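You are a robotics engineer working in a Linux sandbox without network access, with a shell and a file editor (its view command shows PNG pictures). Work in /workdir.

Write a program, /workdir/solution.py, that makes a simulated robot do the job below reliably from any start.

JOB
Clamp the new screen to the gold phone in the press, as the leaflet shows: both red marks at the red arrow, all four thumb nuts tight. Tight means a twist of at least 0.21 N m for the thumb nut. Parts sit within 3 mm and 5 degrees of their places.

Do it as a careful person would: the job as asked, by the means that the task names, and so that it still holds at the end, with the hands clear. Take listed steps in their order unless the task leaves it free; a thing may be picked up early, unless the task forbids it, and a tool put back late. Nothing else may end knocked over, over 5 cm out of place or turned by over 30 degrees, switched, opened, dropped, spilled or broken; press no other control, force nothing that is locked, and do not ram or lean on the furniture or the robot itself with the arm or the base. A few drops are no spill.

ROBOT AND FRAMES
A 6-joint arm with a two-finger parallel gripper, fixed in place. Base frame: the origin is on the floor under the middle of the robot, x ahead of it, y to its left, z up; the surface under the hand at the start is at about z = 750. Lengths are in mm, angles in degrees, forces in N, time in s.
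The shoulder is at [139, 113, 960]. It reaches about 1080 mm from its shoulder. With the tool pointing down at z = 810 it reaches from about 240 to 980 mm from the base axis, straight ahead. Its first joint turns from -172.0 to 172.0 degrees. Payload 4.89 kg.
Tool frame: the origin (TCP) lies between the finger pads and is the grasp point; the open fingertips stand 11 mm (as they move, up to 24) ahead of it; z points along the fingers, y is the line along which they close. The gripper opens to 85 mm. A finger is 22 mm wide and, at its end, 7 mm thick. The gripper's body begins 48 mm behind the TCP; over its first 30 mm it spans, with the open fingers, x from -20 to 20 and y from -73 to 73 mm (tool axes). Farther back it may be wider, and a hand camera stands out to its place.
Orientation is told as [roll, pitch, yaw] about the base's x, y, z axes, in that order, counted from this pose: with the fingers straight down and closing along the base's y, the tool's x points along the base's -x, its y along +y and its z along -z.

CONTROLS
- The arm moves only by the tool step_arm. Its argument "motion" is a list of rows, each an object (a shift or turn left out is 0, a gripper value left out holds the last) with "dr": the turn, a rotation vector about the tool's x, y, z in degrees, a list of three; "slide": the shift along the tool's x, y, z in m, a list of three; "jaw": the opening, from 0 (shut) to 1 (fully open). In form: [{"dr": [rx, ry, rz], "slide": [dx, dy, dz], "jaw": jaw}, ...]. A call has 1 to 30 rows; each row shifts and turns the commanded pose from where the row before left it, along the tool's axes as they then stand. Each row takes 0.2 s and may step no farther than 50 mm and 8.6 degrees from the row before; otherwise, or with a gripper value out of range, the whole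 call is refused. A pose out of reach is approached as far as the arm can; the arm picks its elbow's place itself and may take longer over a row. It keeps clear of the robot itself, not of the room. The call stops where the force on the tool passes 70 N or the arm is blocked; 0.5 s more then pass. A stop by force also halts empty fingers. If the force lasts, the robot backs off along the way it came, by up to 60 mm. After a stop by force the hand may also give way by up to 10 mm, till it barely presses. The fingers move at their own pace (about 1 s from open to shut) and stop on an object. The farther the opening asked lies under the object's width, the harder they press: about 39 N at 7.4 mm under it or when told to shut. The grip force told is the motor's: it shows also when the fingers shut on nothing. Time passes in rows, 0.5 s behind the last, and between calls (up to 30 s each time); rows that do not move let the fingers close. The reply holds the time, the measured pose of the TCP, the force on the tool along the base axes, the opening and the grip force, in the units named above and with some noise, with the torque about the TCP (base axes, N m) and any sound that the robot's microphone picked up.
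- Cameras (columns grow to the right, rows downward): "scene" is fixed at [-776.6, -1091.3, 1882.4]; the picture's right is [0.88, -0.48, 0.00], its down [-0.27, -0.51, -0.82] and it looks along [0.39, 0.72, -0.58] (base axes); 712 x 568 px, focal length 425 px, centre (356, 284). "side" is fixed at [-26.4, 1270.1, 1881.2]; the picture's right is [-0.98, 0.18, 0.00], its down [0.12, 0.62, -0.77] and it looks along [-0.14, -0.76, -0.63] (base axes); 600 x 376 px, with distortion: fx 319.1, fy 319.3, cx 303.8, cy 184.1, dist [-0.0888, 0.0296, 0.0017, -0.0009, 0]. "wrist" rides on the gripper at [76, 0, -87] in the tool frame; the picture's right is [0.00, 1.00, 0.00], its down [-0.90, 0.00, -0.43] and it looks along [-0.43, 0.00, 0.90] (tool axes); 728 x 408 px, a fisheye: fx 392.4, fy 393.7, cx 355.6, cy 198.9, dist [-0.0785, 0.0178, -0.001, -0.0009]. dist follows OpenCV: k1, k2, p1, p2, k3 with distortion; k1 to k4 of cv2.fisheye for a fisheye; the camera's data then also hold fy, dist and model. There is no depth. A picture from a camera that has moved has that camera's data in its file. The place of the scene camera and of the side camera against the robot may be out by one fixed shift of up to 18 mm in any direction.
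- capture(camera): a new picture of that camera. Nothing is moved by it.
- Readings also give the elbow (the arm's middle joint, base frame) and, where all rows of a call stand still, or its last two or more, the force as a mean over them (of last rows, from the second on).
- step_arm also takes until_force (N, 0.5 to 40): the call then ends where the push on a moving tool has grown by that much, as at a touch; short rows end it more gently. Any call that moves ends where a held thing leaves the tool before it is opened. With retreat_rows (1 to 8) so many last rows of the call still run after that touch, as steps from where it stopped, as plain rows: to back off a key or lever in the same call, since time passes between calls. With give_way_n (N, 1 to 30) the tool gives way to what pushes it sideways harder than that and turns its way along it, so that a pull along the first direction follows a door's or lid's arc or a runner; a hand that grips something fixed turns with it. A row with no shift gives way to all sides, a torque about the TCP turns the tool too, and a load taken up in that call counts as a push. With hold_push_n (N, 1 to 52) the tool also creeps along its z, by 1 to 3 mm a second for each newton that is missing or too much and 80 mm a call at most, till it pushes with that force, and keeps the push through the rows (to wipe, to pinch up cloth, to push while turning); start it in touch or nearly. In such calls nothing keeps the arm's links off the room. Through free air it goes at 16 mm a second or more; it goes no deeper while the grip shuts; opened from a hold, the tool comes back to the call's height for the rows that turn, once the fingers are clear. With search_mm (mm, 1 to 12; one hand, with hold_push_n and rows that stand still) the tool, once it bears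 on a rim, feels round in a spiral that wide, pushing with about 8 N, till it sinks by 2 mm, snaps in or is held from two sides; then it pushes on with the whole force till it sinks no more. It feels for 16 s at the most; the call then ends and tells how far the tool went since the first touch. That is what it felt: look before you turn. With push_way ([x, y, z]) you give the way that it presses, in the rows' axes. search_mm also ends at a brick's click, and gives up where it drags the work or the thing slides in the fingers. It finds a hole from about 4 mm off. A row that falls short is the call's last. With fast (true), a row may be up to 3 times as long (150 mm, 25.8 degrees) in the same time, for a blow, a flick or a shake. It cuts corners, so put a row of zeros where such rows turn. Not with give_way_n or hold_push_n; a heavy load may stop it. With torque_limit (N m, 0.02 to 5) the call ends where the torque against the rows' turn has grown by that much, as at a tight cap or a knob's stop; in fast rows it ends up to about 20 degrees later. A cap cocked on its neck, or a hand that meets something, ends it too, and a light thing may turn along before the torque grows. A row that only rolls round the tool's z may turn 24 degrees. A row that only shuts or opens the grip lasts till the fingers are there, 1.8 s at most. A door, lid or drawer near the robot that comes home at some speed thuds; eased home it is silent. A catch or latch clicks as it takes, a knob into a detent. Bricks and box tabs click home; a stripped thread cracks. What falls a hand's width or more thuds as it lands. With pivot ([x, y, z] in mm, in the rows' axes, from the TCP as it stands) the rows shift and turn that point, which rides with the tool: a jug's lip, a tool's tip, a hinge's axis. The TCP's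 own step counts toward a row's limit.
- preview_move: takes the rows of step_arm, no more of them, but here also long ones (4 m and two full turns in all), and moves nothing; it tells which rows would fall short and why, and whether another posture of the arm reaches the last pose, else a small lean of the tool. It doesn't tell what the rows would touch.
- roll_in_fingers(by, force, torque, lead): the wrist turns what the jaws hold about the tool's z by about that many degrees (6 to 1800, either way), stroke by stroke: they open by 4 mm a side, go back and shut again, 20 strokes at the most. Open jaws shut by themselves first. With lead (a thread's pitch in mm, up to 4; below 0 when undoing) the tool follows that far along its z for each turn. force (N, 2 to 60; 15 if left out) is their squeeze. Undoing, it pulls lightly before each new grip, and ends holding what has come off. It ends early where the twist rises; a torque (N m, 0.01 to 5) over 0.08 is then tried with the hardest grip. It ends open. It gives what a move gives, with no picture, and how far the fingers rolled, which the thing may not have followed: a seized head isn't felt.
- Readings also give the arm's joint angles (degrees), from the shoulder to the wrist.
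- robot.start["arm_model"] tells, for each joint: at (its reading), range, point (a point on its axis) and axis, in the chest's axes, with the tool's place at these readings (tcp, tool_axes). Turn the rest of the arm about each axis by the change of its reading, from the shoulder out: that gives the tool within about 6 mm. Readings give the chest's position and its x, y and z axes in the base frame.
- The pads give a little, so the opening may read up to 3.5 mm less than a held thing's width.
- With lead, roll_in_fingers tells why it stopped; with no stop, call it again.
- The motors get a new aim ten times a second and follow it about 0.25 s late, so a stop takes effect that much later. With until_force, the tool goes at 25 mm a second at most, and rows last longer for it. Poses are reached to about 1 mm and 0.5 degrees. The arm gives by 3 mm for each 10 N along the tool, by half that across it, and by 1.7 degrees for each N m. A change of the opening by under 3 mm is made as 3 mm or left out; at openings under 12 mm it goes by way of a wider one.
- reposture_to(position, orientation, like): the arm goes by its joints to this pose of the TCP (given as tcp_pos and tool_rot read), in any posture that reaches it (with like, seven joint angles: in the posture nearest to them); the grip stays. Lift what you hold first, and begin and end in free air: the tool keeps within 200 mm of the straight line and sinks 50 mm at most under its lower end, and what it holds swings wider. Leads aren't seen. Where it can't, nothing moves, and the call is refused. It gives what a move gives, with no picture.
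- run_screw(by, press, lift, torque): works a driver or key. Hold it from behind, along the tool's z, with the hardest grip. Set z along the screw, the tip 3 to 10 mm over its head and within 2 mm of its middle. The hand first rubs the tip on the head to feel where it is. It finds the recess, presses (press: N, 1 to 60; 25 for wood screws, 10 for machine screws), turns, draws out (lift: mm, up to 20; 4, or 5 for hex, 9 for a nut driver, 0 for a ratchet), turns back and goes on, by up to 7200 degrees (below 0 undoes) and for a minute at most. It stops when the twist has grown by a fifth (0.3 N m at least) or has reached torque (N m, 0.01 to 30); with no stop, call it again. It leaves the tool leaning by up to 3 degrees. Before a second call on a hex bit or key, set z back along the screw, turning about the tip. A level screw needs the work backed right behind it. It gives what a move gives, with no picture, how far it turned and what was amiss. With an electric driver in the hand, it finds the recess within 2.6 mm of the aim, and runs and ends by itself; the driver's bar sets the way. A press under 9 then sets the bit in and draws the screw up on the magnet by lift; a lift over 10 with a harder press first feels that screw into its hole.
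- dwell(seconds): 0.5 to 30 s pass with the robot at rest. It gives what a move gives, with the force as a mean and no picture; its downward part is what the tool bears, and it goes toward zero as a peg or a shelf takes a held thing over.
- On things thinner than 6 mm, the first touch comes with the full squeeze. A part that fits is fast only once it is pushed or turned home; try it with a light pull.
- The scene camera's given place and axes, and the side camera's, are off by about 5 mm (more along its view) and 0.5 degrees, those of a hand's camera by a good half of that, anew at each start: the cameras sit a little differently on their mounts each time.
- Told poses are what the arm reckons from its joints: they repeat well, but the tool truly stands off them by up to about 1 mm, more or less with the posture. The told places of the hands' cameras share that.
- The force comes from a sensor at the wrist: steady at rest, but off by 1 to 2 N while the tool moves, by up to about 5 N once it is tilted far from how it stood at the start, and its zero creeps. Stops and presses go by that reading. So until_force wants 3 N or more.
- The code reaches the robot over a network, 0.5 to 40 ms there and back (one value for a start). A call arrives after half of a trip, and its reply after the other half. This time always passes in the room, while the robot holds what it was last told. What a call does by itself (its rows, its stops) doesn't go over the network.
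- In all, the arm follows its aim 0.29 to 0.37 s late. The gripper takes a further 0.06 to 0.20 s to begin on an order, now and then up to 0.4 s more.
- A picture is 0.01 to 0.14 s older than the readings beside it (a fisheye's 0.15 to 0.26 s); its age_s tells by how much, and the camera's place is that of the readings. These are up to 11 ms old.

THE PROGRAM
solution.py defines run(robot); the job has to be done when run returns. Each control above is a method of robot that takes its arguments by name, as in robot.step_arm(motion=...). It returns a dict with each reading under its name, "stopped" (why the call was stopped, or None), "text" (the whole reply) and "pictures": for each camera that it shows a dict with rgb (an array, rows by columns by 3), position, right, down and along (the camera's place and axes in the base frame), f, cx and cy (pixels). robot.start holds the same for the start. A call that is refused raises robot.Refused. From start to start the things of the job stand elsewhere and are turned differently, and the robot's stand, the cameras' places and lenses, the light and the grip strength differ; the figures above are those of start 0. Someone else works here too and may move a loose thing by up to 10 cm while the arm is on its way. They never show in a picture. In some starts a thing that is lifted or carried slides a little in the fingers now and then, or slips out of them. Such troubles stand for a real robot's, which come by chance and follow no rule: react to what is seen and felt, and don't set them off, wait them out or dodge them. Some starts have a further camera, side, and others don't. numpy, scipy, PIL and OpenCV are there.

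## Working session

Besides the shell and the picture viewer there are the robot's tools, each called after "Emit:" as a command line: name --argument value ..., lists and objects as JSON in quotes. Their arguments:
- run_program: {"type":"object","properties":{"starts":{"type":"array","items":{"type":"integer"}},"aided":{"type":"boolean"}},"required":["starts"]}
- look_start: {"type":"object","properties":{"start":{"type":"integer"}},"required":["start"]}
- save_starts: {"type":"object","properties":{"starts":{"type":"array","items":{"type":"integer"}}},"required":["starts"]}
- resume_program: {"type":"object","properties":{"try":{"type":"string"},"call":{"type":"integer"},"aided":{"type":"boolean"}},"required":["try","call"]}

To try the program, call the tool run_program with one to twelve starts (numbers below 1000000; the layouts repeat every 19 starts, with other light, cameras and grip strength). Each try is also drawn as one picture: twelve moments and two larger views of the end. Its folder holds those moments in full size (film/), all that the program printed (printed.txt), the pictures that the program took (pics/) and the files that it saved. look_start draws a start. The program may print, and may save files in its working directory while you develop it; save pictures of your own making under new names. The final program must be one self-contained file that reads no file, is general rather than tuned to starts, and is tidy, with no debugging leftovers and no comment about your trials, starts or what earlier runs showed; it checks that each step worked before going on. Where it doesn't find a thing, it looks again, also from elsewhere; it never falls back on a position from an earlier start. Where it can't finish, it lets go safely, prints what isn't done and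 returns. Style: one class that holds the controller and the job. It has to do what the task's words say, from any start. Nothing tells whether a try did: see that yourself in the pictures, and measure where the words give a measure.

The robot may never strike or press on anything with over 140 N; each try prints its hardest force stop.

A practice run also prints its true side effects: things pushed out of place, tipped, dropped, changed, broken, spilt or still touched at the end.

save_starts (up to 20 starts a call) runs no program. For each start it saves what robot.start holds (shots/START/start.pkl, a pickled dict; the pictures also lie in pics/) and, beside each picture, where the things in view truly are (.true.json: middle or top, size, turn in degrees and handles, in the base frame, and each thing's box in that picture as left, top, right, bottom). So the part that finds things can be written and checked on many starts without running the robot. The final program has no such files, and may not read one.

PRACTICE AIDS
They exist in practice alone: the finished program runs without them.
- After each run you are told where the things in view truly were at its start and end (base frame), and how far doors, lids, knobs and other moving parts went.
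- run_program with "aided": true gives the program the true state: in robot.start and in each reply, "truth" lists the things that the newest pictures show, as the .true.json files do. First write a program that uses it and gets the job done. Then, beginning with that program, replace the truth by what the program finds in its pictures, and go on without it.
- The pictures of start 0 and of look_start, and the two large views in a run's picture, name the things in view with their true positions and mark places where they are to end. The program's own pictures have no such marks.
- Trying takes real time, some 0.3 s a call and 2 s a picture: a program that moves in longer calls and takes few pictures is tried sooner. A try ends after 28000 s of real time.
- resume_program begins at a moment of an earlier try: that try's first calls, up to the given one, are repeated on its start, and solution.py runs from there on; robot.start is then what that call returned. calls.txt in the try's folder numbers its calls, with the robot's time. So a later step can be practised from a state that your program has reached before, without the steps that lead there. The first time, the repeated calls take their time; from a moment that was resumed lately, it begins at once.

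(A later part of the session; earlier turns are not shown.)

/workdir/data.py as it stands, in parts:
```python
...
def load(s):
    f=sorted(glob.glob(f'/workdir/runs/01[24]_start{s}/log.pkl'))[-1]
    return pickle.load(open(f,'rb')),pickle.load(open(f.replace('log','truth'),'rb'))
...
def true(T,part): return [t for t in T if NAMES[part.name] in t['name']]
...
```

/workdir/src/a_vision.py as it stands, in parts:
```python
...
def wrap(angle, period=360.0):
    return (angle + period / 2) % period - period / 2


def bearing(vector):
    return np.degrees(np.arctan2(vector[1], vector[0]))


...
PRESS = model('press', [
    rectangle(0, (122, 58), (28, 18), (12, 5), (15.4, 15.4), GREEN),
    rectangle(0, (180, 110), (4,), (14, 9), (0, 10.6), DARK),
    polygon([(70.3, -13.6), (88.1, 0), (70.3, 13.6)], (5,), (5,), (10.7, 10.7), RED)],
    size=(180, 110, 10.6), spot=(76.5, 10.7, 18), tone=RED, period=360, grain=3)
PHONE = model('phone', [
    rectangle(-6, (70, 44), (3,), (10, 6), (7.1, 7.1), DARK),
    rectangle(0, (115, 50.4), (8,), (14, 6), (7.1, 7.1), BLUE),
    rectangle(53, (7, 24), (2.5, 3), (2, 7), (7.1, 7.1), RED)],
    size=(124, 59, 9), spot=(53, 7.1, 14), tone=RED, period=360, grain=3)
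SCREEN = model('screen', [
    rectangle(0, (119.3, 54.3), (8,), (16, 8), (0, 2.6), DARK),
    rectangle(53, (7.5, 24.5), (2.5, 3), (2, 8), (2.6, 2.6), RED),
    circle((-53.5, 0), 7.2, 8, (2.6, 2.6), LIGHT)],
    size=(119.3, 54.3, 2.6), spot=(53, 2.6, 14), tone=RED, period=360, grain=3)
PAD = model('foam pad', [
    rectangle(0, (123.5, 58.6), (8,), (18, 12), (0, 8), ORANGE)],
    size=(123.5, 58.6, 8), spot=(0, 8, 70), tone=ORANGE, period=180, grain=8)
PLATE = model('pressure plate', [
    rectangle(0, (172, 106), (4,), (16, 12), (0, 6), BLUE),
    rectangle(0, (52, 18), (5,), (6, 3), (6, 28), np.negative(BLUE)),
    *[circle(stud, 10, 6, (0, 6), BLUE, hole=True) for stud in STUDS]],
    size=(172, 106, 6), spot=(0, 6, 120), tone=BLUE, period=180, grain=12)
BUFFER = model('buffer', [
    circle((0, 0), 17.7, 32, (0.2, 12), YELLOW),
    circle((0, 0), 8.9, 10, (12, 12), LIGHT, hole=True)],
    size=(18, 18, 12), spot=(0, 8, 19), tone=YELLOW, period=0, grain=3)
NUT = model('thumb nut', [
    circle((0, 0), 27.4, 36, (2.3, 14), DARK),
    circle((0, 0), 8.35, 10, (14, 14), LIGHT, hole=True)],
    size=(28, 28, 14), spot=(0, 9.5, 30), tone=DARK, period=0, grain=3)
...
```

```bash
cd /workdir && cat base.py && cat data.py && cat t2.py
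```

```text
import numpy as np, cv2, time, pickle
from scipy.spatial.transform import Rotation as Rot
np.set_printoptions(suppress=True,linewidth=200)
DOWN=np.diag([-1.,1.,-1.])
def ori(roll,pitch,yaw): return Rot.from_euler('xyz',[roll,pitch,yaw],degrees=True).as_matrix()@DOWN
class Arm:
    def __init__(s,robot):
        s.r=robot; s.take(robot.start); s.sync(); s.log=[]
    def sync(s): s.cp=s.p.copy(); s.cR=s.R.copy()
    def take(s,rep):
        s.rep=rep
        if 'tcp_pos' in rep:
            s.p=np.array(rep['tcp_pos'],float); s.R=ori(*rep['tool_rot'])
        return rep
    def rows(s,p,R,step=40,turn=8,jaw=None):
        p=np.array(p,float)
        rv=Rot.from_matrix(s.cR.T@R).as_rotvec()
        n=int(max(1,np.ceil(np.linalg.norm(p-s.cp)/step),np.ceil(np.degrees(np.linalg.norm(rv))/turn)))
        out=[];Rc=s.cR
        for i in range(n):
            row={'dr':list(np.degrees(rv)/n),'slide':list(Rc.T@(p-s.cp)/n/1000)}
            if jaw is not None: row['jaw']=jaw/85
            out.append(row); Rc=Rc@Rot.from_rotvec(rv/n).as_matrix()
        return out
    def say(s,tag=''):
        r=s.rep
        print(tag,r['tcp_pos'],r['tool_rot'],'F',r.get('mean force',r['wrist_force']),'T',r['ft_torque'],'gap',r['finger_gap'],r['grasp_force'],(r['stopped'] or '')[:70],'t',r['time_s'],{k:v for k,v in r.items() if not k.startswith('stopped') and k not in ('tcp_pos','tool_rot','wrist_force','mean force','ft_torque','finger_gap','grasp_force','stopped','time_s','text','pictures','truth','joint angles','elbow','chest position','chest axes',"joints allow a turn about the tool's z of")} or '')
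    def go(s,p,R=None,step=40,turn=8,jaw=None,**kw):
        R=s.cR if R is None else R
        rows=s.rows(p,R,step,turn,jaw)
        s.cp=np.array(p,float); s.cR=R
        for i in range(0,len(rows),30):
            s.take(s.r.step_arm(motion=rows[i:i+30],**kw))
            if s.rep['stopped'] or np.linalg.norm(s.p-s.cp)>4 and i+30>=len(rows):
                print('SHORT/STOP',np.round(s.cp),s.p,(s.rep['stopped'] or '')[:40]) if np.linalg.norm(s.p-s.cp)>8 else 0
                s.sync(); break
        s.say('go '+str(np.round(p,1))+' ->')
        return s.rep
    def jaw(s,j):
        s.take(s.r.step_arm(motion=[{'jaw':j/85}])); s.say('jaw %g'%j)
    def cam(s,c,R):
        return s.go(np.array(c)-R@np.array([76,0,-86.]),R)
    def look(s,t,d,pitch,yaw,tag='look'):
        R=Rot.from_euler('z',yaw,degrees=True).as_matrix()@ori(0,pitch,0)
        s.cam(np.array(t)-R@np.array([-0.4317,0,0.902])*d,R); return s.shot(tag)
    def snap(s,c='wrist'):
        return s.r.capture(camera=c)
    def shot(s,tag=''):
        s.take(s.r.dwell(seconds=0.5)); r=s.snap()
        s.log.append((tag,s.p.copy(),s.R.copy(),r['pictures']['wrist'],s.rep['joint angles'],s.cp.copy(),s.cR.copy(),s.rep['finger_gap'],r.get('truth')))
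        pickle.dump(s.log,open('log.pkl','wb'))
        return r
    def truth(s,*names):
        for t in s.rep.get('truth',[]):
            if any(n in t['name'] for n in names): print('   TRUE',t['name'],t['centre'],t.get('yaw'),t.get('tilt'),t.get('foot_top_z'))

def tip(g): return np.interp(g,[0,18,28.5,40.5,50.4,59,70.5,85.2],[23.8,24.1,23.5,22.5,20.8,19.0,16.0,10.7])
def Y(a): return ori(0,0,a)
import pickle,glob,sys,numpy as np,cv2,time
sys.path.insert(0,'/workdir/src')
from a_vision import *
np.set_printoptions(suppress=True,linewidth=200,precision=2)
NAMES={'press':'press base','phone':'gold phone','screen':'new screen','foam pad':'foam pad','pressure plate':'pressure plate','buffer':'buffer','thumb nut':'thumb nut'}
def load(s):
    f=sorted(glob.glob(f'/workdir/runs/01[24]_start{s}/log.pkl'))[-1]
    return pickle.load(open(f,'rb')),pickle.load(open(f.replace('log','truth'),'rb'))
def tool(l):
    T=np.eye(4); T[:3,:3]=l[2]; T[:3,3]=l[1]; return T
def mv(l,mount=np.eye(4)):
    v=make_view(l[3],mount); hide_fingers(v,tool(l),l[7]); return v
def true(T,part): return [t for t in T if NAMES[part.name] in t['name']]
def img(v): return np.nan_to_num(v.rgb,nan=255).clip(0,255).astype(np.uint8)[...,::-1].copy()
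def draw(im,v,part,pose,sc=1,col=(0,0,255)):
    P,_=silhouette(part,pose,v)
    for u in project(v,transform(pose,P)): cv2.circle(im,tuple(((u+.5)*sc-.5).round().astype(int)),1,col,-1)
def mont(ims,cols,f='/workdir/v/a.png'):
    ims=list(ims)
    while len(ims)%cols: ims.append(ims[0]*0)
    cv2.imwrite(f,np.vstack([np.hstack(ims[k:k+cols]) for k in range(0,len(ims),cols)]))
from data import *
from multiprocessing import Pool
def one(s):
    log,T=load(s); t=true(T,PRESS)[0]
    V=[];P=[]
    for l in log:
        if l[0] not in('press','survey'): continue
        v=mv(l); F=detect(PRESS,v,750,near=np.array(t['centre']),radius=130)
        if F and F[0][1]>0.4:
            f=refine(PRESS,F[0][0],[v],(8,8,8,1.5,1.5,3))
            if f.support>.6: V.append(v); P.append(f.pose)
    def res(x):
        M=frame(x[:3],x[3:6]); W=flat(x[6:9],x[9]); out=[]
        for v,p in zip(V,P):
            d=between(W,v.told@M@between(v.pose,p)); out+=[d[:3,3]/.5,turn_of(d)/[.5,.5,.2]]
        return np.r_[np.concatenate(out),x[:3]/4,x[3:6]/.6]
    r=least_squares(res,np.r_[np.zeros(6),P[0][:3,3],bearing(P[0][:,0])],loss='soft_l1'); x=r.x
    M=frame(x[:3],x[3:6]); W=flat(x[6:9],x[9])
    f=refine(PRESS,W,V,(3,3,3,.05,.05,1),mount=M); M=f.mount
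    print(s,len(V),'mount',M[:3,3],turn_of(M),'d2',M[:3,3]-x[:3],'err',f.pose[:3,3]-[*t['centre'][:2],750],round(wrap(bearing(f.pose[:,0])-t['yaw']-90),1),'sup %.2f %.2f'%(f.support,f.seen),flush=True)
    off=np.mean([np.r_[between(tool(l),mv(l).told)[:3,3],turn_of(between(tool(l),mv(l).told))] for l in log],0)
    return M,off,f.pose
if __name__=='__main__':
    cv2.setNumThreads(1)
    R=Pool(2).map(one,range(19)); pickle.dump([r[0] for r in R],open('v/mount.pkl','wb')); pickle.dump([r[2] for r in R],open('v/press.pkl','wb')); print(99,np.mean([r[1] for r in R],0),np.std([r[1] for r in R],0))
    print(99,np.mean([np.r_[r[0][:3,3],turn_of(r[0])] for r in R],0))
```

View /workdir/start0/pics/000_scene.png

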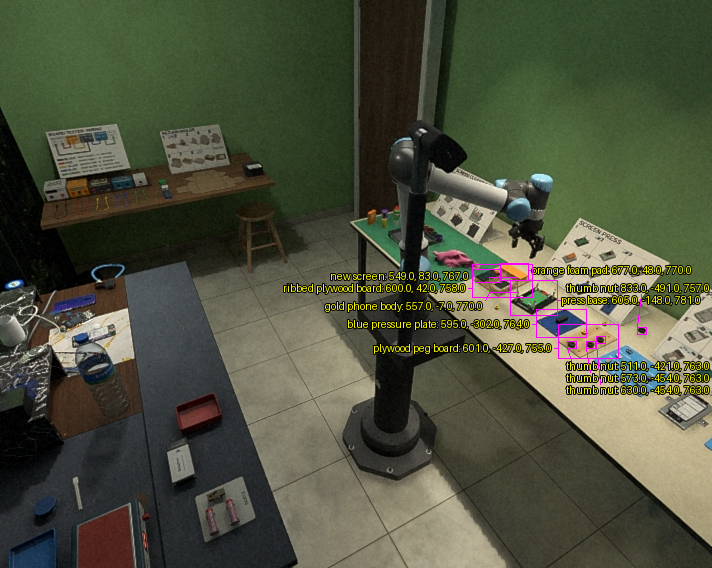

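View /workdir/start0/pics/000_wrist.png

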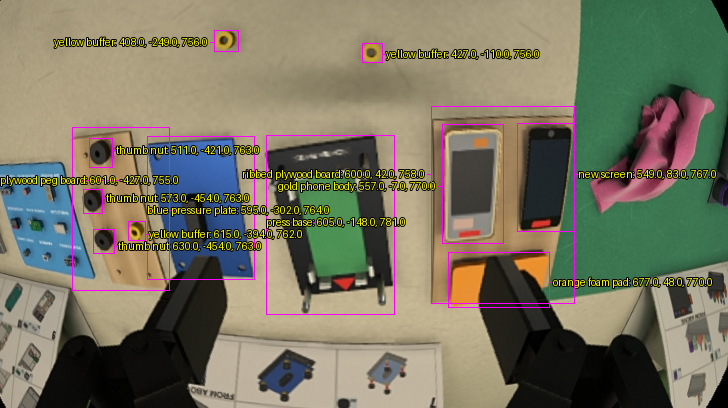

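```bash
cd /workdir && cat ex11.py && echo ------- && cat ex10.py && echo ------ && cat ex12.py
```

```text
def run(robot):
    a=Arm(robot); a.say=lambda *x:None
    T={}
    def note(r):
        for t in r.get('truth',[]):
            if 'size' in t:
                k=(t['name'],round(t['centre'][0]/15),round(t['centre'][1]/15))
                if not any(u['name']==t['name'] and np.linalg.norm(np.subtract(u['centre'],t['centre']))<8 for u in T.values()): T[k]=t
    def shot(tag):
        a.take(robot.dwell(seconds=0.5)); r=a.snap(); note(r)
        a.log.append((tag,a.p.copy(),a.R.copy(),r['pictures']['wrist'],a.rep['joint angles'],a.cp.copy(),a.cR.copy(),a.rep['finger_gap'],r.get('truth')))
    def RR(yaw,pitch): return Rot.from_euler('z',yaw,degrees=True).as_matrix()@ori(0,pitch,0)
    def look(t,d,pitch,yaw,tag):
        R=RR(yaw,pitch); a.cam(np.array(t)-R@np.array([-0.4317,0,0.902])*d,R); shot(tag)
    note(robot.start)
    get=lambda n:[t for t in T.values() if n in t['name']]
    P=np.array(get('press base')[0]['centre']); b0=np.degrees(np.arctan2(P[1],P[0]))
    a.go([*a.cp[:2],1045],jaw=0)
    for r,pitch,bs in ((350,0,(-35,0,35)),(600,-8,(30,0,-30))):
        for b in bs:
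            b=b+b0; R=RR(b,pitch); a.cam([r*np.cos(np.radians(b)),r*np.sin(np.radians(b)),1130],R); shot('survey')
    P[2]=765
    a.go([P[0]*.85,P[1]*.85,1045],RR(b0,0),jaw=85)
    for yaw,pitch,d in ((0,0,240),(-85,0,220),(-40,25,220),(85,0,220),(40,-15,230)):
        look(P,d,pitch,b0+yaw,'press')
    wrap=lambda x:(x+180)%360-180
    for n,j in (('pressure plate',40),('gold phone',80),('new screen',80),('foam pad',80)):
        for t in get(n)[:1]:
            c=t['centre']; b=np.degrees(np.arctan2(c[1],c[0])); y=b+wrap(2*(t['yaw']+90-b))/2
            a.go([c[0],c[1],880],RR(y,0),jaw=j); shot(n)
    for t in get('buffer')+get('thumb nut'):
        c=np.array(t['centre']); b=np.degrees(np.arctan2(c[1],c[0]-60)); r=np.hypot(c[0]-60,c[1])
        lean=0 if r<890 else 22
        R=RR(b,-lean); 
        a.go([*(c-R[:,2]*140)[:2],890],R,jaw=44)
        if lean==0:
            R2=RR(b+60,0); a.go(c-R2[:,2]*105,R2); shot('side '+t['name'])
        else:
            shot('side '+t['name'])
        a.go(c-R[:,2]*70,R,until_force=8); shot(t['name'])
        if np.linalg.norm(a.p-a.cp)>3: print('short',t['name'],c,a.p,a.cp)
        a.go([*(c-R[:,2]*140)[:2],890],R)
    pickle.dump(a.log,open('log.pkl','wb')); pickle.dump(list(T.values()),open('truth.pkl','wb'))
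    print(len(a.log),len(get('buffer')),len(get('thumb nut')),a.rep['time_s'])
-------
PR=np.array([605.3,-148.7]); PA=7.77
def stud(i,j):
    c,s=np.cos(np.radians(PA)),np.sin(np.radians(PA)); return PR+np.array([[c,-s],[s,c]])@[72*i,41*j]
def run(robot):
    a=Arm(robot); a.take(robot.dwell(seconds=.5)); a.sync()
    def tr():
        print('     ',[(t['name'][:6],t['centre'],t['yaw'],t['tilt']) for t in a.rep['truth'] if ('nut' in t['name'] and t['centre'][2]>790) or 'press base' in t['name'] or 'plate' in t['name']])
    xy,z0,st=(573.3,-454.5),756,(1,1)
    z=z0+6+tip(28); S=stud(*st)+[0,0.5]
    a.go([*a.cp[:2],860],jaw=44); a.go([*xy,860],Y(0)); a.go([*xy,z+30]);  a.go([*xy,z],step=8,until_force=5)
    a.jaw(22); a.go([*xy,860]); a.go([*S,860],Y(90)); a.go([*S,811+3+6+tip(28)]); a.snap()
    a.go([*S,800+6+tip(28)],step=3,until_force=4); tr()
    a.take(robot.step_arm(motion=[{'slide':[0,0,0]}]*3,hold_push_n=4,search_mm=3)); a.sync(); a.say('search'); tr()
    t0=time.time()
    def rolls(d): 
        n=int(np.ceil(abs(d)/24)); return [{'dr':[0,0,d/n]}]*n
    for k in range(20):
        a.take(robot.step_arm(motion=rolls(180),torque_limit=0.1)); a.say('stroke'); tr()
        if a.rep['stopped']: print(a.rep['stopped']); break
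        a.take(robot.step_arm(motion=[{'jaw':36/85}]+rolls(-180)+[{'slide':[0,0,0.000625]},{'jaw':22/85}])); a.say('regrip'); print(time.time()-t0)
    a.jaw(0); a.take(robot.dwell(seconds=.5)); a.say('held'); tr()
    for k in range(40):
        a.take(robot.step_arm(motion=[{'dr':[0,0,4]}])); a.say('turn'); tr()
        if abs(a.rep['ft_torque'][2])>0.6: break
    a.take(robot.dwell(seconds=1)); a.say('held')
    a.jaw(42)
------
PR=np.array([605.3,-148.7]); PA=7.77
def stud(i,j):
    c,s=np.cos(np.radians(PA)),np.sin(np.radians(PA)); return PR+np.array([[c,-s],[s,c]])@[72*i,41*j]
def rolls(d):
    n=int(np.ceil(abs(d)/24)); return [{'dr':[0,0,d/n]}]*n
def run(robot):
    a=Arm(robot); say=a.say; a.say=lambda *x:None
    def tr():
        r=a.snap()
        print('     ',[(t['name'][:6],t['centre'],t['yaw'],t['tilt']) for t in r['truth'] if 'size' in t and (t['centre'][2]>790 and ('nut' in t['name'] or 'buffer' in t['name']) or 'press base' in t['name'] or 'plate' in t['name'])])
    def move(name,xy,yaw,ztip,w,sq,op,zend,rel,look=True):
        z=ztip+tip(w)
        a.go([*xy,860],Y(yaw),jaw=op)
        a.go([*xy,z+15]); a.go([*xy,z],step=8,until_force=5)
        a.jaw(max(0,w-sq))
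        a.go([*xy,z+12],step=6); a.go([*xy,865]); 
        a.go([*PR,865],Y(PA))
        a.go([*PR,zend+tip(w)+22 if name!='plate' else z+65])
        a.go([*PR,zend+tip(w)-4],step=4,until_force=5); say(name)
        a.jaw(rel)
        a.go([*PR,870])
    move('phone',(557.1,-7.9),4.7,767.5,59,4,72,766,68)
    move('screen',(549.8,81.5),4.7,766.3,55,3,68,773,64)
    move('foam',(678,47.35),94.7,767.5,59,3,72,776,68)
    move('plate',(595.4,-302.4),0.1,759,16,10,40,786,36)
    for xy,z0,st in (((427.3,-110.5),750,(1,1)),((408.3,-249.5),750,(1,-1)),((615.3,-394.5),756,(-1,1)),((740.3,-394.5),750,(-1,-1))):
        z=z0+6+tip(18); S=stud(*st)
        a.go([*a.cp[:2],860],jaw=34); a.go([*xy,860],Y(0)); a.go([*xy,z+20]); a.go([*xy,z],step=8,until_force=5)
        a.jaw(13); a.go([*xy,860]); a.go([*S,860]); a.go([*S,811+3+6+tip(18)])
        a.go([*S,786+6+tip(18)],step=3,until_force=4); say('buffer')
        if a.p[2]>823:
            a.take(robot.step_arm(motion=[{'slide':[0,0,0]}]*3,hold_push_n=6,search_mm=4)); a.sync(); say('search')
        a.jaw(28); a.go([*S,860],Y(0))
    tr()
    for xy,z0,st in (((573.3,-454.5),756,(1,1)),((630.3,-454.5),756,(-1,-1)),((511.3,-421.5),756,(1,-1)),((833.3,-491.5),750,(-1,1))):
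        z=z0+6+tip(28); S=stud(*st)
        a.go([*a.cp[:2],860],jaw=44); a.go([*xy,860],Y(-20)); a.go([*xy,z+20]);  a.go([*xy,z],step=8,until_force=5)
        a.jaw(22); a.go([*xy,860]); a.go([*S,860],Y(80)); a.go([*S,811+3+6+tip(28)])
        a.go([*S,800+6+tip(28)],step=3,until_force=4); say('nut')
        if a.p[2]>840:
            a.take(robot.step_arm(motion=[{'slide':[0,0,0]}]*3,hold_push_n=4,search_mm=3)); a.sync(); say('search')
            S=a.p[:2].copy()
        z=a.p[2]; a.go([*S,z],Y(80)); say('level')
        t0=time.time()
        for k in range(11):
            a.take(robot.step_arm(motion=rolls(180),torque_limit=0.1)); F=a.rep['wrist_force']; T=a.rep['ft_torque']
            if a.rep['stopped']: print(a.rep['stopped']); a.sync(); break
            a.take(robot.step_arm(motion=[{'jaw':36/85}]+rolls(-180)+[{'slide':[0,0,0.000625]},{'jaw':22/85}])); a.cp[2]-=.625
            print(k,F,T[2],a.rep['wrist_force'],a.rep['finger_gap'],a.p)
        print(time.time()-t0); a.jaw(40); a.go([*S,860]); tr()
    print(a.rep['time_s'])
```

```bash
cd /workdir && python - <<'E'
from data import *
for s in range(19):
    log,T=load(s)
    def f(t): 
        c=t['centre']; return '(%d,%d r%d b%d y%s)'%(c[0],c[1],np.hypot(c[0]-60,c[1]),bearing((c[0]-60,c[1])),round(wrap(t.get('yaw',0)+90)))
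    out=[]
    for p in (PRESS,PHONE,SCREEN,PAD,PLATE): out.append(p.name[:5]+''.join(f(t) for t in true(T,p)))
    print(s,' '.join(out))
    print('   buf',[ (round(t['centre'][0]),round(t['centre'][1])) for t in true(T,BUFFER)],'nut',[ (round(t['centre'][0]),round(t['centre'][1])) for t in true(T,NUT)])
log,T=load(0)
for t in T: print({k:v for k,v in t.items() if k not in('box',)})
E
```

```text
0 press(605,-148 r564 b-15 y8) phone(557,-7 r497 b0 y5) scree(549,83 r495 b9 y5) foam (677,48 r618 b4 y95) press(595,-302 r614 b-29 y0)
   buf [(615, -394), (427, -110), (408, -249), (740, -394)] nut [(511, -421), (573, -454), (630, -454), (833, -491)]
1 press(589,-249 r584 b-25 y-10) phone(462,-115 r418 b-15 y2) scree(459,-25 r399 b-3 y2) foam (585,-65 r529 b-7 y92) press(558,-390 r632 b-38 y2)
   buf [(332, -495), (269, -399), (547, -472), (449, -251)] nut [(420, -396), (516, -555), (573, -555), (647, -553)]
2 press(585,-73 r530 b-7 y88) phone(510,114 r464 b14 y-5) scree(518,204 r501 b24 y-5) foam (638,147 r596 b14 y85) press(342,-161 r324 b-29 y-132)
   buf [(436, -13), (621, -311), (507, -223), (662, -224)] nut [(460, -376), (533, -369), (579, -354), (697, -440)]
3 press(665,-345 r696 b-29 y2) phone(539,-193 r516 b-21 y7) scree(528,-103 r479 b-12 y7) foam (658,-132 r612 b-12 y97) press(626,-490 r748 b-40 y4)
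   buf [(543, -328), (437, -395), (624, -615), (468, -358)] nut [(338, -599), (452, -555), (680, -654), (720, -582), (369, -556)]
4 press(593,-291 r607 b-28 y9) phone(525,-168 r494 b-19 y1) scree(524,-78 r470 b-9 y1) foam (650,-121 r602 b-11 y91) press(584,-433 r679 b-39 y0)
   buf [(374, -451), (382, -295), (406, -357), (453, -370)] nut [(461, -541), (501, -590), (611, -612), (770, -605), (449, -569)]
5 press(565,-179 r535 b-19 y-179) phone(565,-45 r507 b-5 y-9) scree(578,44 r519 b4 y-9) foam (695,-20 r635 b-1 y81) press(647,-354 r685 b-31 y-1)
   buf [(456, -310), (515, -366), (706, -145), (444, -477)] nut [(378, -341), (587, -447), (630, -504), (659, -456)]
6 press(540,-342 r589 b-35 y-10) phone(507,-199 r489 b-23 y-7) scree(518,-110 r471 b-13 y-7) foam (636,-169 r600 b-16 y83) press(569,-481 r700 b-43 y0)
   buf [(374, -758), (419, -445), (368, -678), (694, -404)] nut [(488, -630), (545, -630), (625, -608), (731, -686)]
7 press(640,-248 r630 b-23 y-2) phone(505,-93 r454 b-11 y-7) scree(516,-4 r456 b0 y-7) foam (635,-64 r578 b-6 y83) press(390,-254 r416 b-37 y169)
   buf [(682, -438), (681, -344), (782, -563), (435, -493)] nut [(492, -393), (573, -554), (641, -550), (671, -494)]
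8 press(479,-233 r479 b-29 y0) phone(540,-105 r491 b-12 y8) scree(528,-16 r468 b-1 y8) foam (658,-43 r599 b-4 y98) press(549,-369 r612 b-37 y-5)
   buf [(419, -357), (759, -509), (429, -455), (372, -406)] nut [(531, -543), (588, -539), (688, -493), (837, -552)]
9 press(342,575 r640 b63 y89) phone(205,464 r486 b72 y88) scree(115,466 r469 b83 y88) foam (163,590 r598 b80 y178) press(479,554 r694 b52 y87)
   buf [(635, 535), (597, 497), (444, 402), (518, 309)] nut [(715, 418), (659, 489), (641, 577), (534, 689)]
10 press(570,-156 r533 b-17 y-9) phone(473,-18 r413 b-2 y-4) scree(480,71 r425 b9 y-4) foam (601,17 r541 b1 y86) press(357,-232 r376 b-37 y-86)
   buf [(521, -283), (444, -388), (626, -378), (656, -263)] nut [(377, -454), (518, -449), (575, -450), (705, -364)]
11 press(572,-344 r616 b-33 y0) phone(482,-211 r471 b-26 y-8) scree(495,-121 r451 b-15 y-8) foam (612,-184 r581 b-18 y82) press(531,-475 r668 b-45 y2)
   buf [(738, -706), (391, -443), (386, -643), (839, -564)] nut [(397, -535), (481, -593), (607, -582), (792, -557)]
12 press(658,-200 r630 b-18 y0) phone(549,-59 r492 b-6 y-9) scree(562,30 r502 b3 y-9) foam (679,-33 r619 b-3 y81) press(701,-338 r724 b-27 y1)
   buf [(882, -514), (511, -259), (842, -414), (778, -84)] nut [(450, -333), (541, -499), (632, -451), (763, -507)]
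13 press(635,-306 r651 b-28 y-5) phone(536,-150 r499 b-17 y8) scree(523,-61 r467 b-7 y8) foam (653,-88 r599 b-8 y98) press(613,-437 r704 b-38 y0)
   buf [(543, -603), (446, -368), (355, -471), (459, -424)] nut [(411, -677), (562, -528), (597, -600), (781, -639)]
14 press(629,-296 r641 b-27 y3) phone(508,-148 r471 b-18 y-5) scree(516,-58 r459 b-7 y-5) foam (636,-115 r587 b-11 y85) press(401,-353 r490 b-45 y-18)
   buf [(778, -651), (356, -599), (638, -479), (663, -546)] nut [(450, -558), (573, -604), (630, -604), (698, -607)]
15 press(678,-187 r645 b-16 y-2) phone(620,-62 r563 b-6 y12) scree(601,26 r541 b2 y12) foam (733,8 r673 b0 y102) press(649,-351 r685 b-30 y1)
   buf [(775, -367), (576, -443), (548, -220), (515, -301)] nut [(495, -544), (589, -508), (686, -521), (801, -525)]
16 press(398,-180 r382 b-28 y101) phone(577,-154 r539 b-16 y3) scree(572,-64 r515 b-7 y3) foam (699,-101 r646 b-8 y93) press(584,-315 r611 b-31 y-58)
   buf [(804, -564), (403, -400), (846, -527), (460, -532)] nut [(509, -507), (580, -565), (637, -565), (716, -443)]
17 press(551,-252 r551 b-27 y2) phone(470,-128 r429 b-17 y-3) scree(475,-38 r416 b-5 y-3) foam (598,-89 r545 b-9 y87) press(558,-390 r632 b-38 y2)
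   buf [(402, -299), (702, -190), (772, -572), (329, -574)] nut [(337, -519), (523, -554), (581, -469), (699, -493)]
18 press(587,-241 r579 b-24 y-8) phone(451,-86 r400 b-12 y-12) scree(470,2 r410 b0 y-12) foam (582,-68 r526 b-7 y78) press(560,-402 r641 b-38 y0)
   buf [(372, -264), (422, -559), (328, -368), (543, -491)] nut [(466, -554), (523, -569), (643, -541), (692, -481)]
{'name': 'press base', 'centre': [605.0, -148.0, 781.0], 'size': [110.0, 180.0, 61.0], 'yaw': -82.0, 'tilt': 0, 'foot_top_z': [750.0, 811.0]}
{'name': 'gold phone body', 'centre': [557.0, -7.0, 770.0], 'size': [59.0, 124.0, 9.0], 'yaw': -85.0, 'tilt': 0, 'foot_top_z': [766.0, 775.0]}
{'name': 'new screen', 'centre': [549.0, 83.0, 767.0], 'size': [55.0, 120.0, 3.0], 'yaw': -85.0, 'tilt': 0, 'foot_top_z': [766.0, 769.0]}
{'name': 'orange foam pad', 'centre': [677.0, 48.0, 770.0], 'size': [59.0, 124.0, 8.0], 'yaw': 5.0, 'tilt': 0, 'foot_top_z': [766.0, 774.0]}
{'name': 'blue pressure plate', 'centre': [595.0, -302.0, 764.0], 'size': [106.0, 172.0, 28.0], 'yaw': -90.0, 'tilt': 0, 'foot_top_z': [750.0, 778.0]}
{'name': 'yellow buffer', 'centre': [615.0, -394.0, 762.0], 'size': [18.0, 18.0, 12.0], 'yaw': -26.0, 'tilt': 0, 'foot_top_z': [756.0, 768.0]}
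{'name': 'yellow buffer', 'centre': [427.0, -110.0, 756.0], 'size': [18.0, 18.0, 12.0], 'yaw': 132.0, 'tilt': 0, 'foot_top_z': [750.0, 762.0]}
{'name': 'yellow buffer', 'centre': [408.0, -249.0, 756.0], 'size': [18.0, 18.0, 12.0], 'yaw': 0.0, 'tilt': 0, 'foot_top_z': [750.0, 762.0]}
{'name': 'thumb nut', 'centre': [511.0, -421.0, 763.0], 'size': [28.0, 28.0, 15.0], 'yaw': 89.0, 'tilt': 0, 'foot_top_z': [756.0, 771.0]}
{'name': 'thumb nut', 'centre': [573.0, -454.0, 763.0], 'size': [28.0, 28.0, 15.0], 'yaw': -90.0, 'tilt': 0, 'foot_top_z': [756.0, 771.0]}
{'name': 'thumb nut', 'centre': [630.0, -454.0, 763.0], 'size': [28.0, 28.0, 15.0], 'yaw': -90.0, 'tilt': 0, 'foot_top_z': [756.0, 771.0]}
{'name': 'thumb nut', 'centre': [833.0, -491.0, 757.0], 'size': [28.0, 28.0, 15.0], 'yaw': -172.0, 'tilt': 0, 'foot_top_z': [750.0, 765.0]}
{'name': 'ribbed plywood board', 'centre': [600.0, 42.0, 758.0], 'size': [164.0, 230.0, 16.0], 'yaw': -85.0, 'tilt': 0, 'foot_top_z': [750.0, 766.0]}
{'name': 'plywood peg board', 'centre': [601.0, -427.0, 755.0], 'size': [100.0, 216.0, 11.0], 'yaw': -90.0, 'tilt': 0, 'foot_top_z': [750.0, 761.0]}
{'name': 'yellow buffer', 'centre': [740.0, -394.0, 756.0], 'size': [18.0, 18.0, 12.0], 'yaw': -109.0, 'tilt': 0, 'foot_top_z': [750.0, 762.0]}
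{'name': 'press leaflet', 'centre': [886.0, -220.0, 883.0], 'size': [420.0, 193.0, 265.0], 'yaw': -92.0, 'tilt': 0, 'foot_top_z': [750.0, 1015.0]}
{'name': 'sim reader', 'centre': [561.0, -541.0, 765.0], 'size': [12.0, 26.0, 3.0], 'yaw': -92.0, 'tilt': 0, 'foot_top_z': [763.0, 766.0]}
{'name': 'shield can', 'centre': [617.0, -543.0, 764.0], 'size': [24.0, 15.0, 2.0], 'yaw': -92.0, 'tilt': 0, 'foot_top_z': [763.0, 765.0]}
{'name': 'port bracket', 'centre': [557.0, -663.0, 765.0], 'size': [30.0, 11.0, 5.0], 'yaw': -92.0, 'tilt': 0, 'foot_top_z': [763.0, 768.0]}
{'name': 'vibration motor', 'centre': [559.0, -603.0, 765.0], 'size': [11.0, 11.0, 4.0], 'yaw': -92.0, 'tilt': 0, 'foot_top_z': [763.0, 767.0]}
{'name': 'loudspeaker', 'centre': [613.0, -665.0, 766.0], 'size': [18.0, 17.0, 5.0], 'yaw': -92.0, 'tilt': 0, 'foot_top_z': [763.0, 768.0]}
{'name': 'charging board', 'centre': [613.0, -605.0, 766.0], 'size': [30.0, 20.0, 5.0], 'yaw': -92.0, 'tilt': 0, 'foot_top_z': [763.0, 768.0]}
{'name': 'rear camera', 'centre': [673.0, -545.0, 766.0], 'size': [24.0, 13.0, 6.0], 'yaw': -92.0, 'tilt': 0, 'foot_top_z': [763.0, 769.0]}
{'name': 'small blue kitting tray', 'centre': [613.0, -605.0, 758.0], 'size': [190.0, 186.0, 17.0], 'yaw': -92.0, 'tilt': 0, 'foot_top_z': [750.0, 767.0]}
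{'name': 'earpiece', 'centre': [671.0, -607.0, 765.0], 'size': [12.0, 9.0, 5.0], 'yaw': -92.0, 'tilt': 0, 'foot_top_z': [763.0, 767.0]}
{'name': 'front camera', 'centre': [669.0, -667.0, 765.0], 'size': [10.0, 10.0, 5.0], 'yaw': -92.0, 'tilt': 0, 'foot_top_z': [763.0, 768.0]}
```

```bash
cd /workdir && tail -5 runs/013_start0/calls.txt | cut -c1-300; tail -32 runs/013_start0/printed.txt | cut -c1-600
```

```text
229 566.3 s step_arm
230 571.7 s step_arm
231 572.9 s step_arm
232 573.8 s step_arm
233 573.8 s capture
search [680.5, -179.3, 839.5] [-0.4, -0.1, 79.9] F [-0.15, 0.35, 4.32] T [-0.01, -0.02, 0.01] gap 26.1 17.0 stopped in row 3: it sank and bears again, or is held from two sides;  t 378.1 {'the tool went since the first touch': [-2.4, 0.5, -2.2]}
level [680.6, -179.3, 839.5] [-0.2, -0.2, 80.0] F [0.1, -0.1, 0.8] T [-0.08, -0.2, 0.02] gap 26.1 17.1  t 379.0 
0 [0.6, -3.8, -3.2] 0.03 [-0.1, -0.1, -0.1] 26.1 [ 680.7 -179.4  838.8]
1 [3.3, -1.1, -0.3] 0.04 [-0.4, -0.1, 0.0] 26.1 [ 680.9 -179.6  838.2]
2 [0.2, 0.1, -0.3] 0.0 [0.0, 0.1, 2.4] 26.1 [ 681.  -179.4  838.6]
3 [4.7, -1.8, 0.1] 0.03 [-0.2, 0.1, 0.2] 26.1 [ 680.7 -179.5  836.8]
4 [2.9, -1.9, -0.1] 0.03 [-0.1, 0.0, -0.3] 26.1 [ 680.8 -179.5  836.5]
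5 [2.9, -1.7, 0.7] 0.03 [2.8, -1.3, -0.1] 26.1 [ 680.9 -179.7  835.8]
6 [0.3, -0.2, -2.0] -0.01 [-0.1, 0.5, 2.6] 26.1 [ 681.  -179.3  836.5]
7 [2.4, -1.0, -0.4] 0.03 [-0.8, -0.1, -0.4] 26.1 [ 680.8 -179.8  834.3]
8 [-0.1, 0.2, -2.9] -0.01 [-0.6, 0.7, 2.2] 26.1 [ 680.9 -179.3  835.2]
9 [0.4, 0.1, 0.1] 0.03 [-0.2, -0.1, -0.3] 25.5 [ 680.9 -179.6  833.1]
10 [3.3, -1.4, 0.3] 0.03 [-0.1, -0.4, 0.2] 26.1 [ 681.  -179.4  832.6]
115.29938435554504
      [('press ', [605.0, -147.0, 781.0], -83.0, 0), ('blue p', [660.0, -300.0, 764.0], -95.0, 0), ('thumb ', [681.0, -179.0, 809.0], 12.0, 0), ('thumb ', [671.0, -97.0, 809.0], -168.0, 0), ('thumb ', [538.0, -197.0, 809.0], -167.0, 0)]
nut [528.5, -117.9, 840.9] [-0.2, -0.2, 79.9] F [-0.6, 0.3, -0.2] T [-0.04, -0.11, 0.01] gap 26.1 19.3 stopped in row 3: the force on the tool changed by as much as was aske t 481.1 
search [527.8, -114.6, 838.5] [0.2, 0.0, 79.9] F [-0.42, 0.53, 3.79] T [-0.01, -0.07, 0.0] gap 25.5 19.2 stopped in row 3: it sank and bears again, or is held from two sides;  t 489.5 {'the tool went since the first touch': [-0.8, 3.3, -2.4]}
level [527.8, -114.6, 838.5] [0.2, 0.0, 79.9] F [-0.6, -0.2, 0.2] T [-0.01, -0.11, 0.0] gap 25.5 18.9  t 490.3 
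0 [-2.5, -4.3, -3.1] 0.03 [-0.7, 0.0, -0.3] 26.1 [ 527.9 -114.4  838.2]
1 [-0.5, 0.1, -0.4] 0.02 [-0.3, 0.0, 0.1] 26.1 [ 527.6 -114.6  837.7]
2 [-0.3, 0.5, -0.2] 0.03 [-0.6, 0.4, -0.3] 26.1 [ 527.6 -114.4  837.1]
3 [-0.5, -0.4, 0.0] 0.03 [-0.8, -0.1, 0.3] 26.1 [ 527.8 -114.8  836.5]
4 [-0.6, -0.1, 0.5] 0.03 [-0.8, 0.0, 0.1] 25.5 [ 527.7 -114.6  835.9]
5 [-1.0, -0.2, -0.2] 0.02 [-0.7, -0.1, -0.1] 26.1 [ 527.7 -114.6  834.4]
6 [0.1, -0.1, -2.2] -0.03 [-1.2, 0.2, 2.6] 26.1 [ 527.7 -114.6  835.1]
7 [0.1, 0.2, 0.4] 0.03 [-0.5, 0.0, 0.5] 26.1 [ 527.6 -114.6  833.4]
8 [-0.6, -0.2, 0.2] 0.03 [-0.1, 0.3, -0.3] 25.5 [ 527.6 -114.6  833.6]
9 [-0.3, -0.2, 0.2] 0.02 [-0.4, 0.0, -0.1] 25.5 [ 527.7 -114.5  832.2]
10 [-0.3, -0.3, -2.5] -0.01 [-1.0, 0.4, 2.9] 26.1 [ 527.6 -114.6  832.7]
110.9722068309784
      [('press ', [604.0, -146.0, 781.0], -83.0, 0), ('blue p', [660.0, -300.0, 764.0], -95.0, 0), ('thumb ', [681.0, -178.0, 809.0], 12.0, 0), ('thumb ', [671.0, -97.0, 809.0], -169.0, 0), ('thumb ', [538.0, -195.0, 809.0], -168.0, 0), ('thumb ', [528.0, -114.0, 809.0], 102.0, 0)]
573.8
```

```bash
cd /workdir && grep -n "roll_in" ex*.py; grep -l "roll" runs/*/calls.txt; grep -n -i "roll" runs/0*_start0/printed.txt | cut -c1-700 | head; cat t4.py | head -60; cat t6.py | head -60
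```

```text
ex8.py:13:            a.take(robot.roll_in_fingers(by=360,lead=1.25,torque=0.1)); a.sync(); a.say('roll'); a.shot('rolled'); a.truth('nut','press base')
ex9.py:17:            a.take(robot.roll_in_fingers(by=1800,lead=1.25,torque=0.26)); a.sync(); a.say('roll'); tr(); print(time.time()-t0)
runs/009_start0/calls.txt
runs/010_start0/calls.txt
runs/009_start0/printed.txt:19:roll [670.3, -97.8, 838.4] [-1.1, 0.3, -0.1] F [0.0, -0.34, -0.41] T [0.04, 0.0, 0.01] gap 42.0 0.1  t 276.2 {'fingers rolled': 360.0, 'strokes': 4}
runs/009_start0/printed.txt:25:roll [670.1, -97.6, 837.1] [-1.9, 0.3, 0.0] F [-0.43, 0.13, -0.16] T [0.0, -0.07, 0.02] gap 42.0 0.1  t 307.6 {'fingers rolled': 360.0, 'strokes': 4}
runs/009_start0/printed.txt:31:roll [670.6, -97.4, 835.2] [-2.0, 0.4, 0.3] F [-0.03, -0.33, 0.08] T [0.08, -0.02, 0.0] gap 42.0 0.0  t 340.1 {'fingers rolled': 360.0, 'strokes': 4}
runs/009_start0/printed.txt:37:roll [670.5, -97.6, 833.2] [-2.2, 0.3, 0.3] F [-0.26, -0.45, 0.11] T [0.05, -0.03, 0.0] gap 42.0 0.1  t 373.0 {'fingers rolled': 360.0, 'strokes': 4}
runs/009_start0/printed.txt:43:roll [670.7, -97.6, 831.9] [-1.9, 0.3, 0.6] F [-0.06, 0.23, -0.32] T [-0.06, 0.01, 0.0] gap 41.7 0.0  t 405.8 {'fingers rolled': 360.0, 'strokes': 4}
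runs/009_start0/printed.txt:49:roll [670.0, -97.3, 830.1] [-2.0, 0.3, 0.4] F [-0.4, 0.33, -0.05] T [-0.09, -0.09, 0.0] gap 41.7 0.0  t 438.8 {'fingers rolled': 360.0, 'strokes': 4}
runs/010_start0/printed.txt:13:roll [669.9, -97.5, 836.1] [-0.1, -0.3, -169.5] F [-0.2, -0.17, -0.16] T [0.03, 0.01, 0.0] gap 41.7 0.1  t 307.2 {'fingers rolled': 1070.0, 'strokes': 7}
runs/010_start0/printed.txt:28:fingers rolled: 1070.0
from data import *
from multiprocessing import Pool
MO=pickle.load(open('v/mount.pkl','rb')); PR=pickle.load(open('v/press.pkl','rb'))
def one(s):
    log,T=load(s); out=[]; ims=[]
    for i,l in enumerate(log):
        for part,tag in ((BUFFER,'yellow buffer'),(NUT,'thumb nut')):
            if l[0]!=tag: continue
            V=[mv(l,MO[s])]; lev=PR[s][2,3]
            if log[i-1][0].startswith('side'): V.append(mv(log[i-1],MO[s]))
            aim=l[1]+l[2][:,2]*(l[1][2]-757)/-l[2][2,2]
            t=min(true(T,part),key=lambda t:length(aim-t['centre']))
            F=detect(part,V[0],lev+3,near=np.array(t['centre']),radius=20)
            if not F: print('none',s,i); continue
            pose,sc=F[0]
            pose,sc2=climb(part,pose,V,3,(0,1,2,3,4) if len(V)>1 else (0,1,3,4))
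            f=refine(part,pose,V,(4,4,4,15,15,0))
            c=transform(f.pose,[(0,0,part.size[2]/2)])[0]
            e=c-t['centre']; e[2]+=750-lev
            out.append((part.name,s,i,len(V),sc,sc2,*e,tilt(f.pose),t['tilt'],f.support))
            im=img(V[0]); u=project(V[0],c).round().astype(int); im=cv2.resize(im,None,fx=3,fy=3,interpolation=cv2.INTER_CUBIC); draw(im,V[0],part,f.pose,3)
            im=cv2.getRectSubPix(im,(240,240),(float(u[0]*3),float(u[1]*3))); cv2.putText(im,f'{s}:{i} t{tilt(f.pose):.0f} s{f.support:.2f}',(2,14),0,.5,(255,0,255),1); ims.append(im)
    return out,ims
if __name__=='__main__':
    cv2.setNumThreads(1)
    RR=Pool(2).map(one,range(19)); R=sum([r[0] for r in RR],[]); I=sum([r[1] for r in RR],[])
    for n in ('buffer','thumb nut'):
      for nv in (1,2):
        E=np.array([x[1:] for x in R if x[0]==n and x[3]==nv]); print(n,nv,len(E)); print('  mean',E.mean(0)[3:]); print('  std ',E.std(0)[3:]); print('  min ',E.min(0)[3:]); print('  max ',E.max(0)[3:])
    k=np.argsort([-(abs(x[9]-x[10])/3+abs(x[8])+3*(1-x[11])) if x[3]==2 or x[10]>10 else 0 for x in R])[:24]; mont([I[j] for j in k],8)
from data import *
import json
MO=pickle.load(open('v/mount.pkl','rb'))
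ims=[]
for run in ('007','008','009'):
    log=pickle.load(open(f'runs/{run}_start0/log.pkl','rb'))
    for i,l in enumerate(log):
        n,_,w=l[0].partition(' ')
        part={'phone':PHONE,'screen':SCREEN,'foam':PAD,'plate':PLATE,'b':BUFFER,'n':NUT}.get(n)
        if part is None or w not in('gripped','lifted','over','low') or (n=='b' and i>16): continue
        d={'phone':1.5,'screen':.3,'foam':1.5,'plate':9,'b':6,'n':6}[n]+fingertip({'phone':59,'screen':55,'foam':59,'plate':16,'b':18,'n':28}[n])
        H=frame((0,0,d),(0,180,0)); v=mv(l,MO[0]); T=tool(l)
        p,sc=climb(part,T@H,[v],3,(0,2,4) if part.period else (0,4))
        f=refine(part,p,[v],(4,1,3,.7,4,1) if part.period else (4,1,.5,1,6,0)); e=between(T@H,f.pose)
        g=refine(part,T@H,[v],(3,1,.7,.3,.5,.5) if part.period else (4,1,.5,1,1,0)); e2=between(T@H,g.pose)
        print(run,i,l[0],'sc %.2f'%sc,e[:3,3],turn_of(e),'%.2f %.2f'%(f.support,f.seen),'|',e2[:3,3],turn_of(e2)[1:],'%.2f'%g.support)
        if w=='low': im=img(v); draw(im,v,part,f.pose); ims.append(im)
mont(ims[:9],3)
for s in range(19):
    st=pickle.load(open(f'shots/{s}/start.pkl','rb')); v=make_view(st['pictures']['scene'],np.eye(4)); _,T=load(s)
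    o=[]
    for part in (PAD,PLATE):
        F=detect(part,v,750,near=np.zeros(3),radius=950)
        if F: o.append((round(float(F[0][1]),2),int(length(F[0][0][:2,3]-true(T,part)[0]['centre'][:2]))))
    print(s,o,end='; ')
```

```bash
cd /workdir && python - <<'E'
import pickle,glob,numpy as np
for s in range(19):
    try:
        d=pickle.load(open(f'shots/{s}/start.pkl','rb'))
    except Exception as e: print(s,e); continue
    print(s,d['tcp_pos'],d['tool_rot'],d['joint angles'],list(d['pictures']))
print(d.keys()); print(d['arm_model'])
E
cat t7.py
```

```text
0 [476.3, -127.1, 1034.2] [0.0, 0.0, 0.0] [-34.9, -8.6, 0.0, 114.0, 105.4, 90.0, -34.9] ['scene', 'wrist', 'side']
1 [482.5, -110.3, 1043.7] [-0.1, -0.1, 0.2] [-32.5, -8.8, 0.0, 112.8, 104.1, 90.0, -32.7] ['scene', 'wrist', 'side']
2 [587.8, 6.5, 1019.0] [0.0, 0.0, 0.0] [-14.0, 5.2, 0.0, 103.0, 108.1, 90.0, -14.0] ['scene', 'wrist', 'side']
3 [89.3, -454.2, 1042.4] [0.0, 0.0, 0.0] [-103.5, -6.0, 0.0, 110.5, 104.5, 90.0, -103.5] ['scene', 'wrist', 'side']
4 [462.4, -190.1, 1070.8] [-0.1, 0.1, 0.0] [-42.8, -8.3, 0.0, 108.3, 100.0, 90.1, -42.7] ['scene', 'wrist', 'side']
5 [610.5, 33.2, 1024.7] [0.0, 0.1, 0.1] [-10.6, 8.2, 0.0, 98.7, 106.8, 90.0, -10.7] ['scene', 'wrist', 'side']
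6 [530.4, -125.3, 1036.7] [0.0, 0.1, 0.0] [-30.9, -1.2, 0.0, 106.9, 105.6, 90.0, -30.8] ['scene', 'wrist', 'side']
7 [314.0, -341.2, 1003.3] [0.0, 0.1, 0.2] [-71.7, -8.7, 0.0, 118.8, 110.1, 90.1, -71.9] ['scene', 'wrist', 'side']
8 [321.4, -478.9, 1086.2] [0.1, 0.1, 0.0] [-75.6, 5.6, 0.0, 92.4, 97.9, 90.1, -75.6] ['scene', 'wrist', 'side']
9 [232.2, 474.5, 999.6] [0.0, 0.0, 0.0] [54.7, 2.9, 0.0, 108.4, 111.3, 90.0, 54.7] ['scene', 'wrist', 'side']
10 [531.0, -183.6, 1030.9] [-0.1, 0.0, 0.1] [-36.7, 1.6, 0.0, 105.0, 106.7, 90.0, -36.7] ['scene', 'wrist', 'side']
11 [447.1, -329.3, 1087.7] [-0.1, 0.0, -0.1] [-55.6, 0.3, 0.0, 97.8, 98.2, 90.1, -55.5] ['scene', 'wrist', 'side']
12 [549.3, 112.1, 1093.1] [0.0, -0.1, 0.1] [-2.6, -0.7, 0.0, 98.0, 97.4, 90.0, -2.6] ['scene', 'wrist', 'side']
13 [181.1, -399.2, 1059.8] [0.0, 0.0, 0.0] [-91.9, -12.3, 0.0, 113.1, 100.8, 90.0, -91.9] ['scene', 'wrist', 'side']
14 [493.0, -229.8, 1015.1] [-0.1, 0.1, -0.1] [-43.8, 0.2, 0.0, 108.9, 109.0, 90.1, -43.7] ['scene', 'wrist', 'side']
15 [365.6, -229.4, 1020.4] [0.1, 0.0, -0.1] [-57.5, -16.3, 0.0, 121.9, 105.5, 90.0, -57.4] ['scene', 'wrist', 'side']
16 [286.5, -399.6, 1022.5] [0.0, 0.0, 0.1] [-77.5, -4.6, 0.0, 112.3, 107.7, 90.0, -77.5] ['scene', 'wrist', 'side']
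17 [245.8, -410.5, 998.7] [0.0, 0.0, 0.0] [-83.0, -4.7, 0.0, 116.1, 111.4, 90.0, -82.9] ['scene', 'wrist', 'side']
18 [400.6, -477.2, 1060.4] [0.0, 0.0, 0.1] [-67.7, 11.7, 0.0, 89.2, 100.8, 90.0, -67.8] ['scene', 'wrist', 'side']
dict_keys(['stopped', 'text', 'time_s', 'tcp_pos', 'tool_rot', 'wrist_force', 'ft_torque', 'finger_gap', 'grasp_force', 'joint angles', 'elbow', 'chest position', 'chest axes', 'pictures', 'arm_model'])
{'at': [-67.72, 11.67, 0.0, 89.16, 100.84, 89.99, -67.77], 'range': [[-170.0, 170.0], [-95.0, 112.0], [0.0, 0.0], [2.0, 164.0], [-66.0, 273.0], [-170.0, 170.0], [-175.0, 175.0]], 'point': [[60.0, 0.0, 0.0], [187.7, 52.3, 0.0], [187.7, 52.3, 0.0], [99.1, -76.9, 416.2], [245.1, -433.2, 342.5], [362.6, -385.0, 342.5], [400.5, -477.5, 242.5]], 'axis': [[0.0, 0.0, 1.0], [0.9253, 0.3792, 0.0], [0.0, 0.0, 0.0], [0.9253, 0.3792, 0.0], [-0.9253, -0.3792, 0.0], [-0.3792, 0.9253, -0.0001], [0.0001, 0.0, -1.0]], 'slides': [False, False, False, False, False, False, False], 'tcp': [400.5, -477.5, 100.5], 'tool_axes': [[-1.0, -0.001, -0.0001], [-0.001, 1.0, 0.0], [0.0001, 0.0, -1.0]]}
from data import *
MO=pickle.load(open('v/mount.pkl','rb'))
def scaled(part,sx,sy):
    o=part.outline.copy(); o[:,0]*=sx; o[:,1]*=sy; return SimpleNamespace(**{**vars(part),'outline':o})
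log=pickle.load(open('runs/007_start0/log.pkl','rb'))
for i in (20,21,22,23):
    l=log[i]; H=frame((0,0,1.5+fingertip(l[7])),(0,180,0)); v=mv(l,MO[0]); T=tool(l)
    for sx,sy in ((1,l[7]/58.6),(1,.94),(1.015,l[7]/58.6)):
        m=scaled(PAD,sx,sy); p,sc=climb(m,T@H,[v],3,(0,2,4)); f=refine(m,p,[v],(4,1,3,.7,4,1)); e=between(T@H,f.pose); print(i,l[7],sx,round(sy,3),e[:3,3],turn_of(e),'%.2f'%f.support)
ims=[]
for run,ids in (('008',(2,3,4,10,11,12)),('009',(2,3,4))):
    log=pickle.load(open(f'runs/{run}_start0/log.pkl','rb'))
    for i in ids:
        im=log[i][3]['rgb'][190:320,300:410,::-1].astype(np.float32); im=(np.log(im+6)-np.log(6))/np.log(261/6)*255
        ims.append(cv2.resize(im.clip(0,255).astype(np.uint8),None,fx=3,fy=3,interpolation=cv2.INTER_CUBIC))
mont(ims,5)
```

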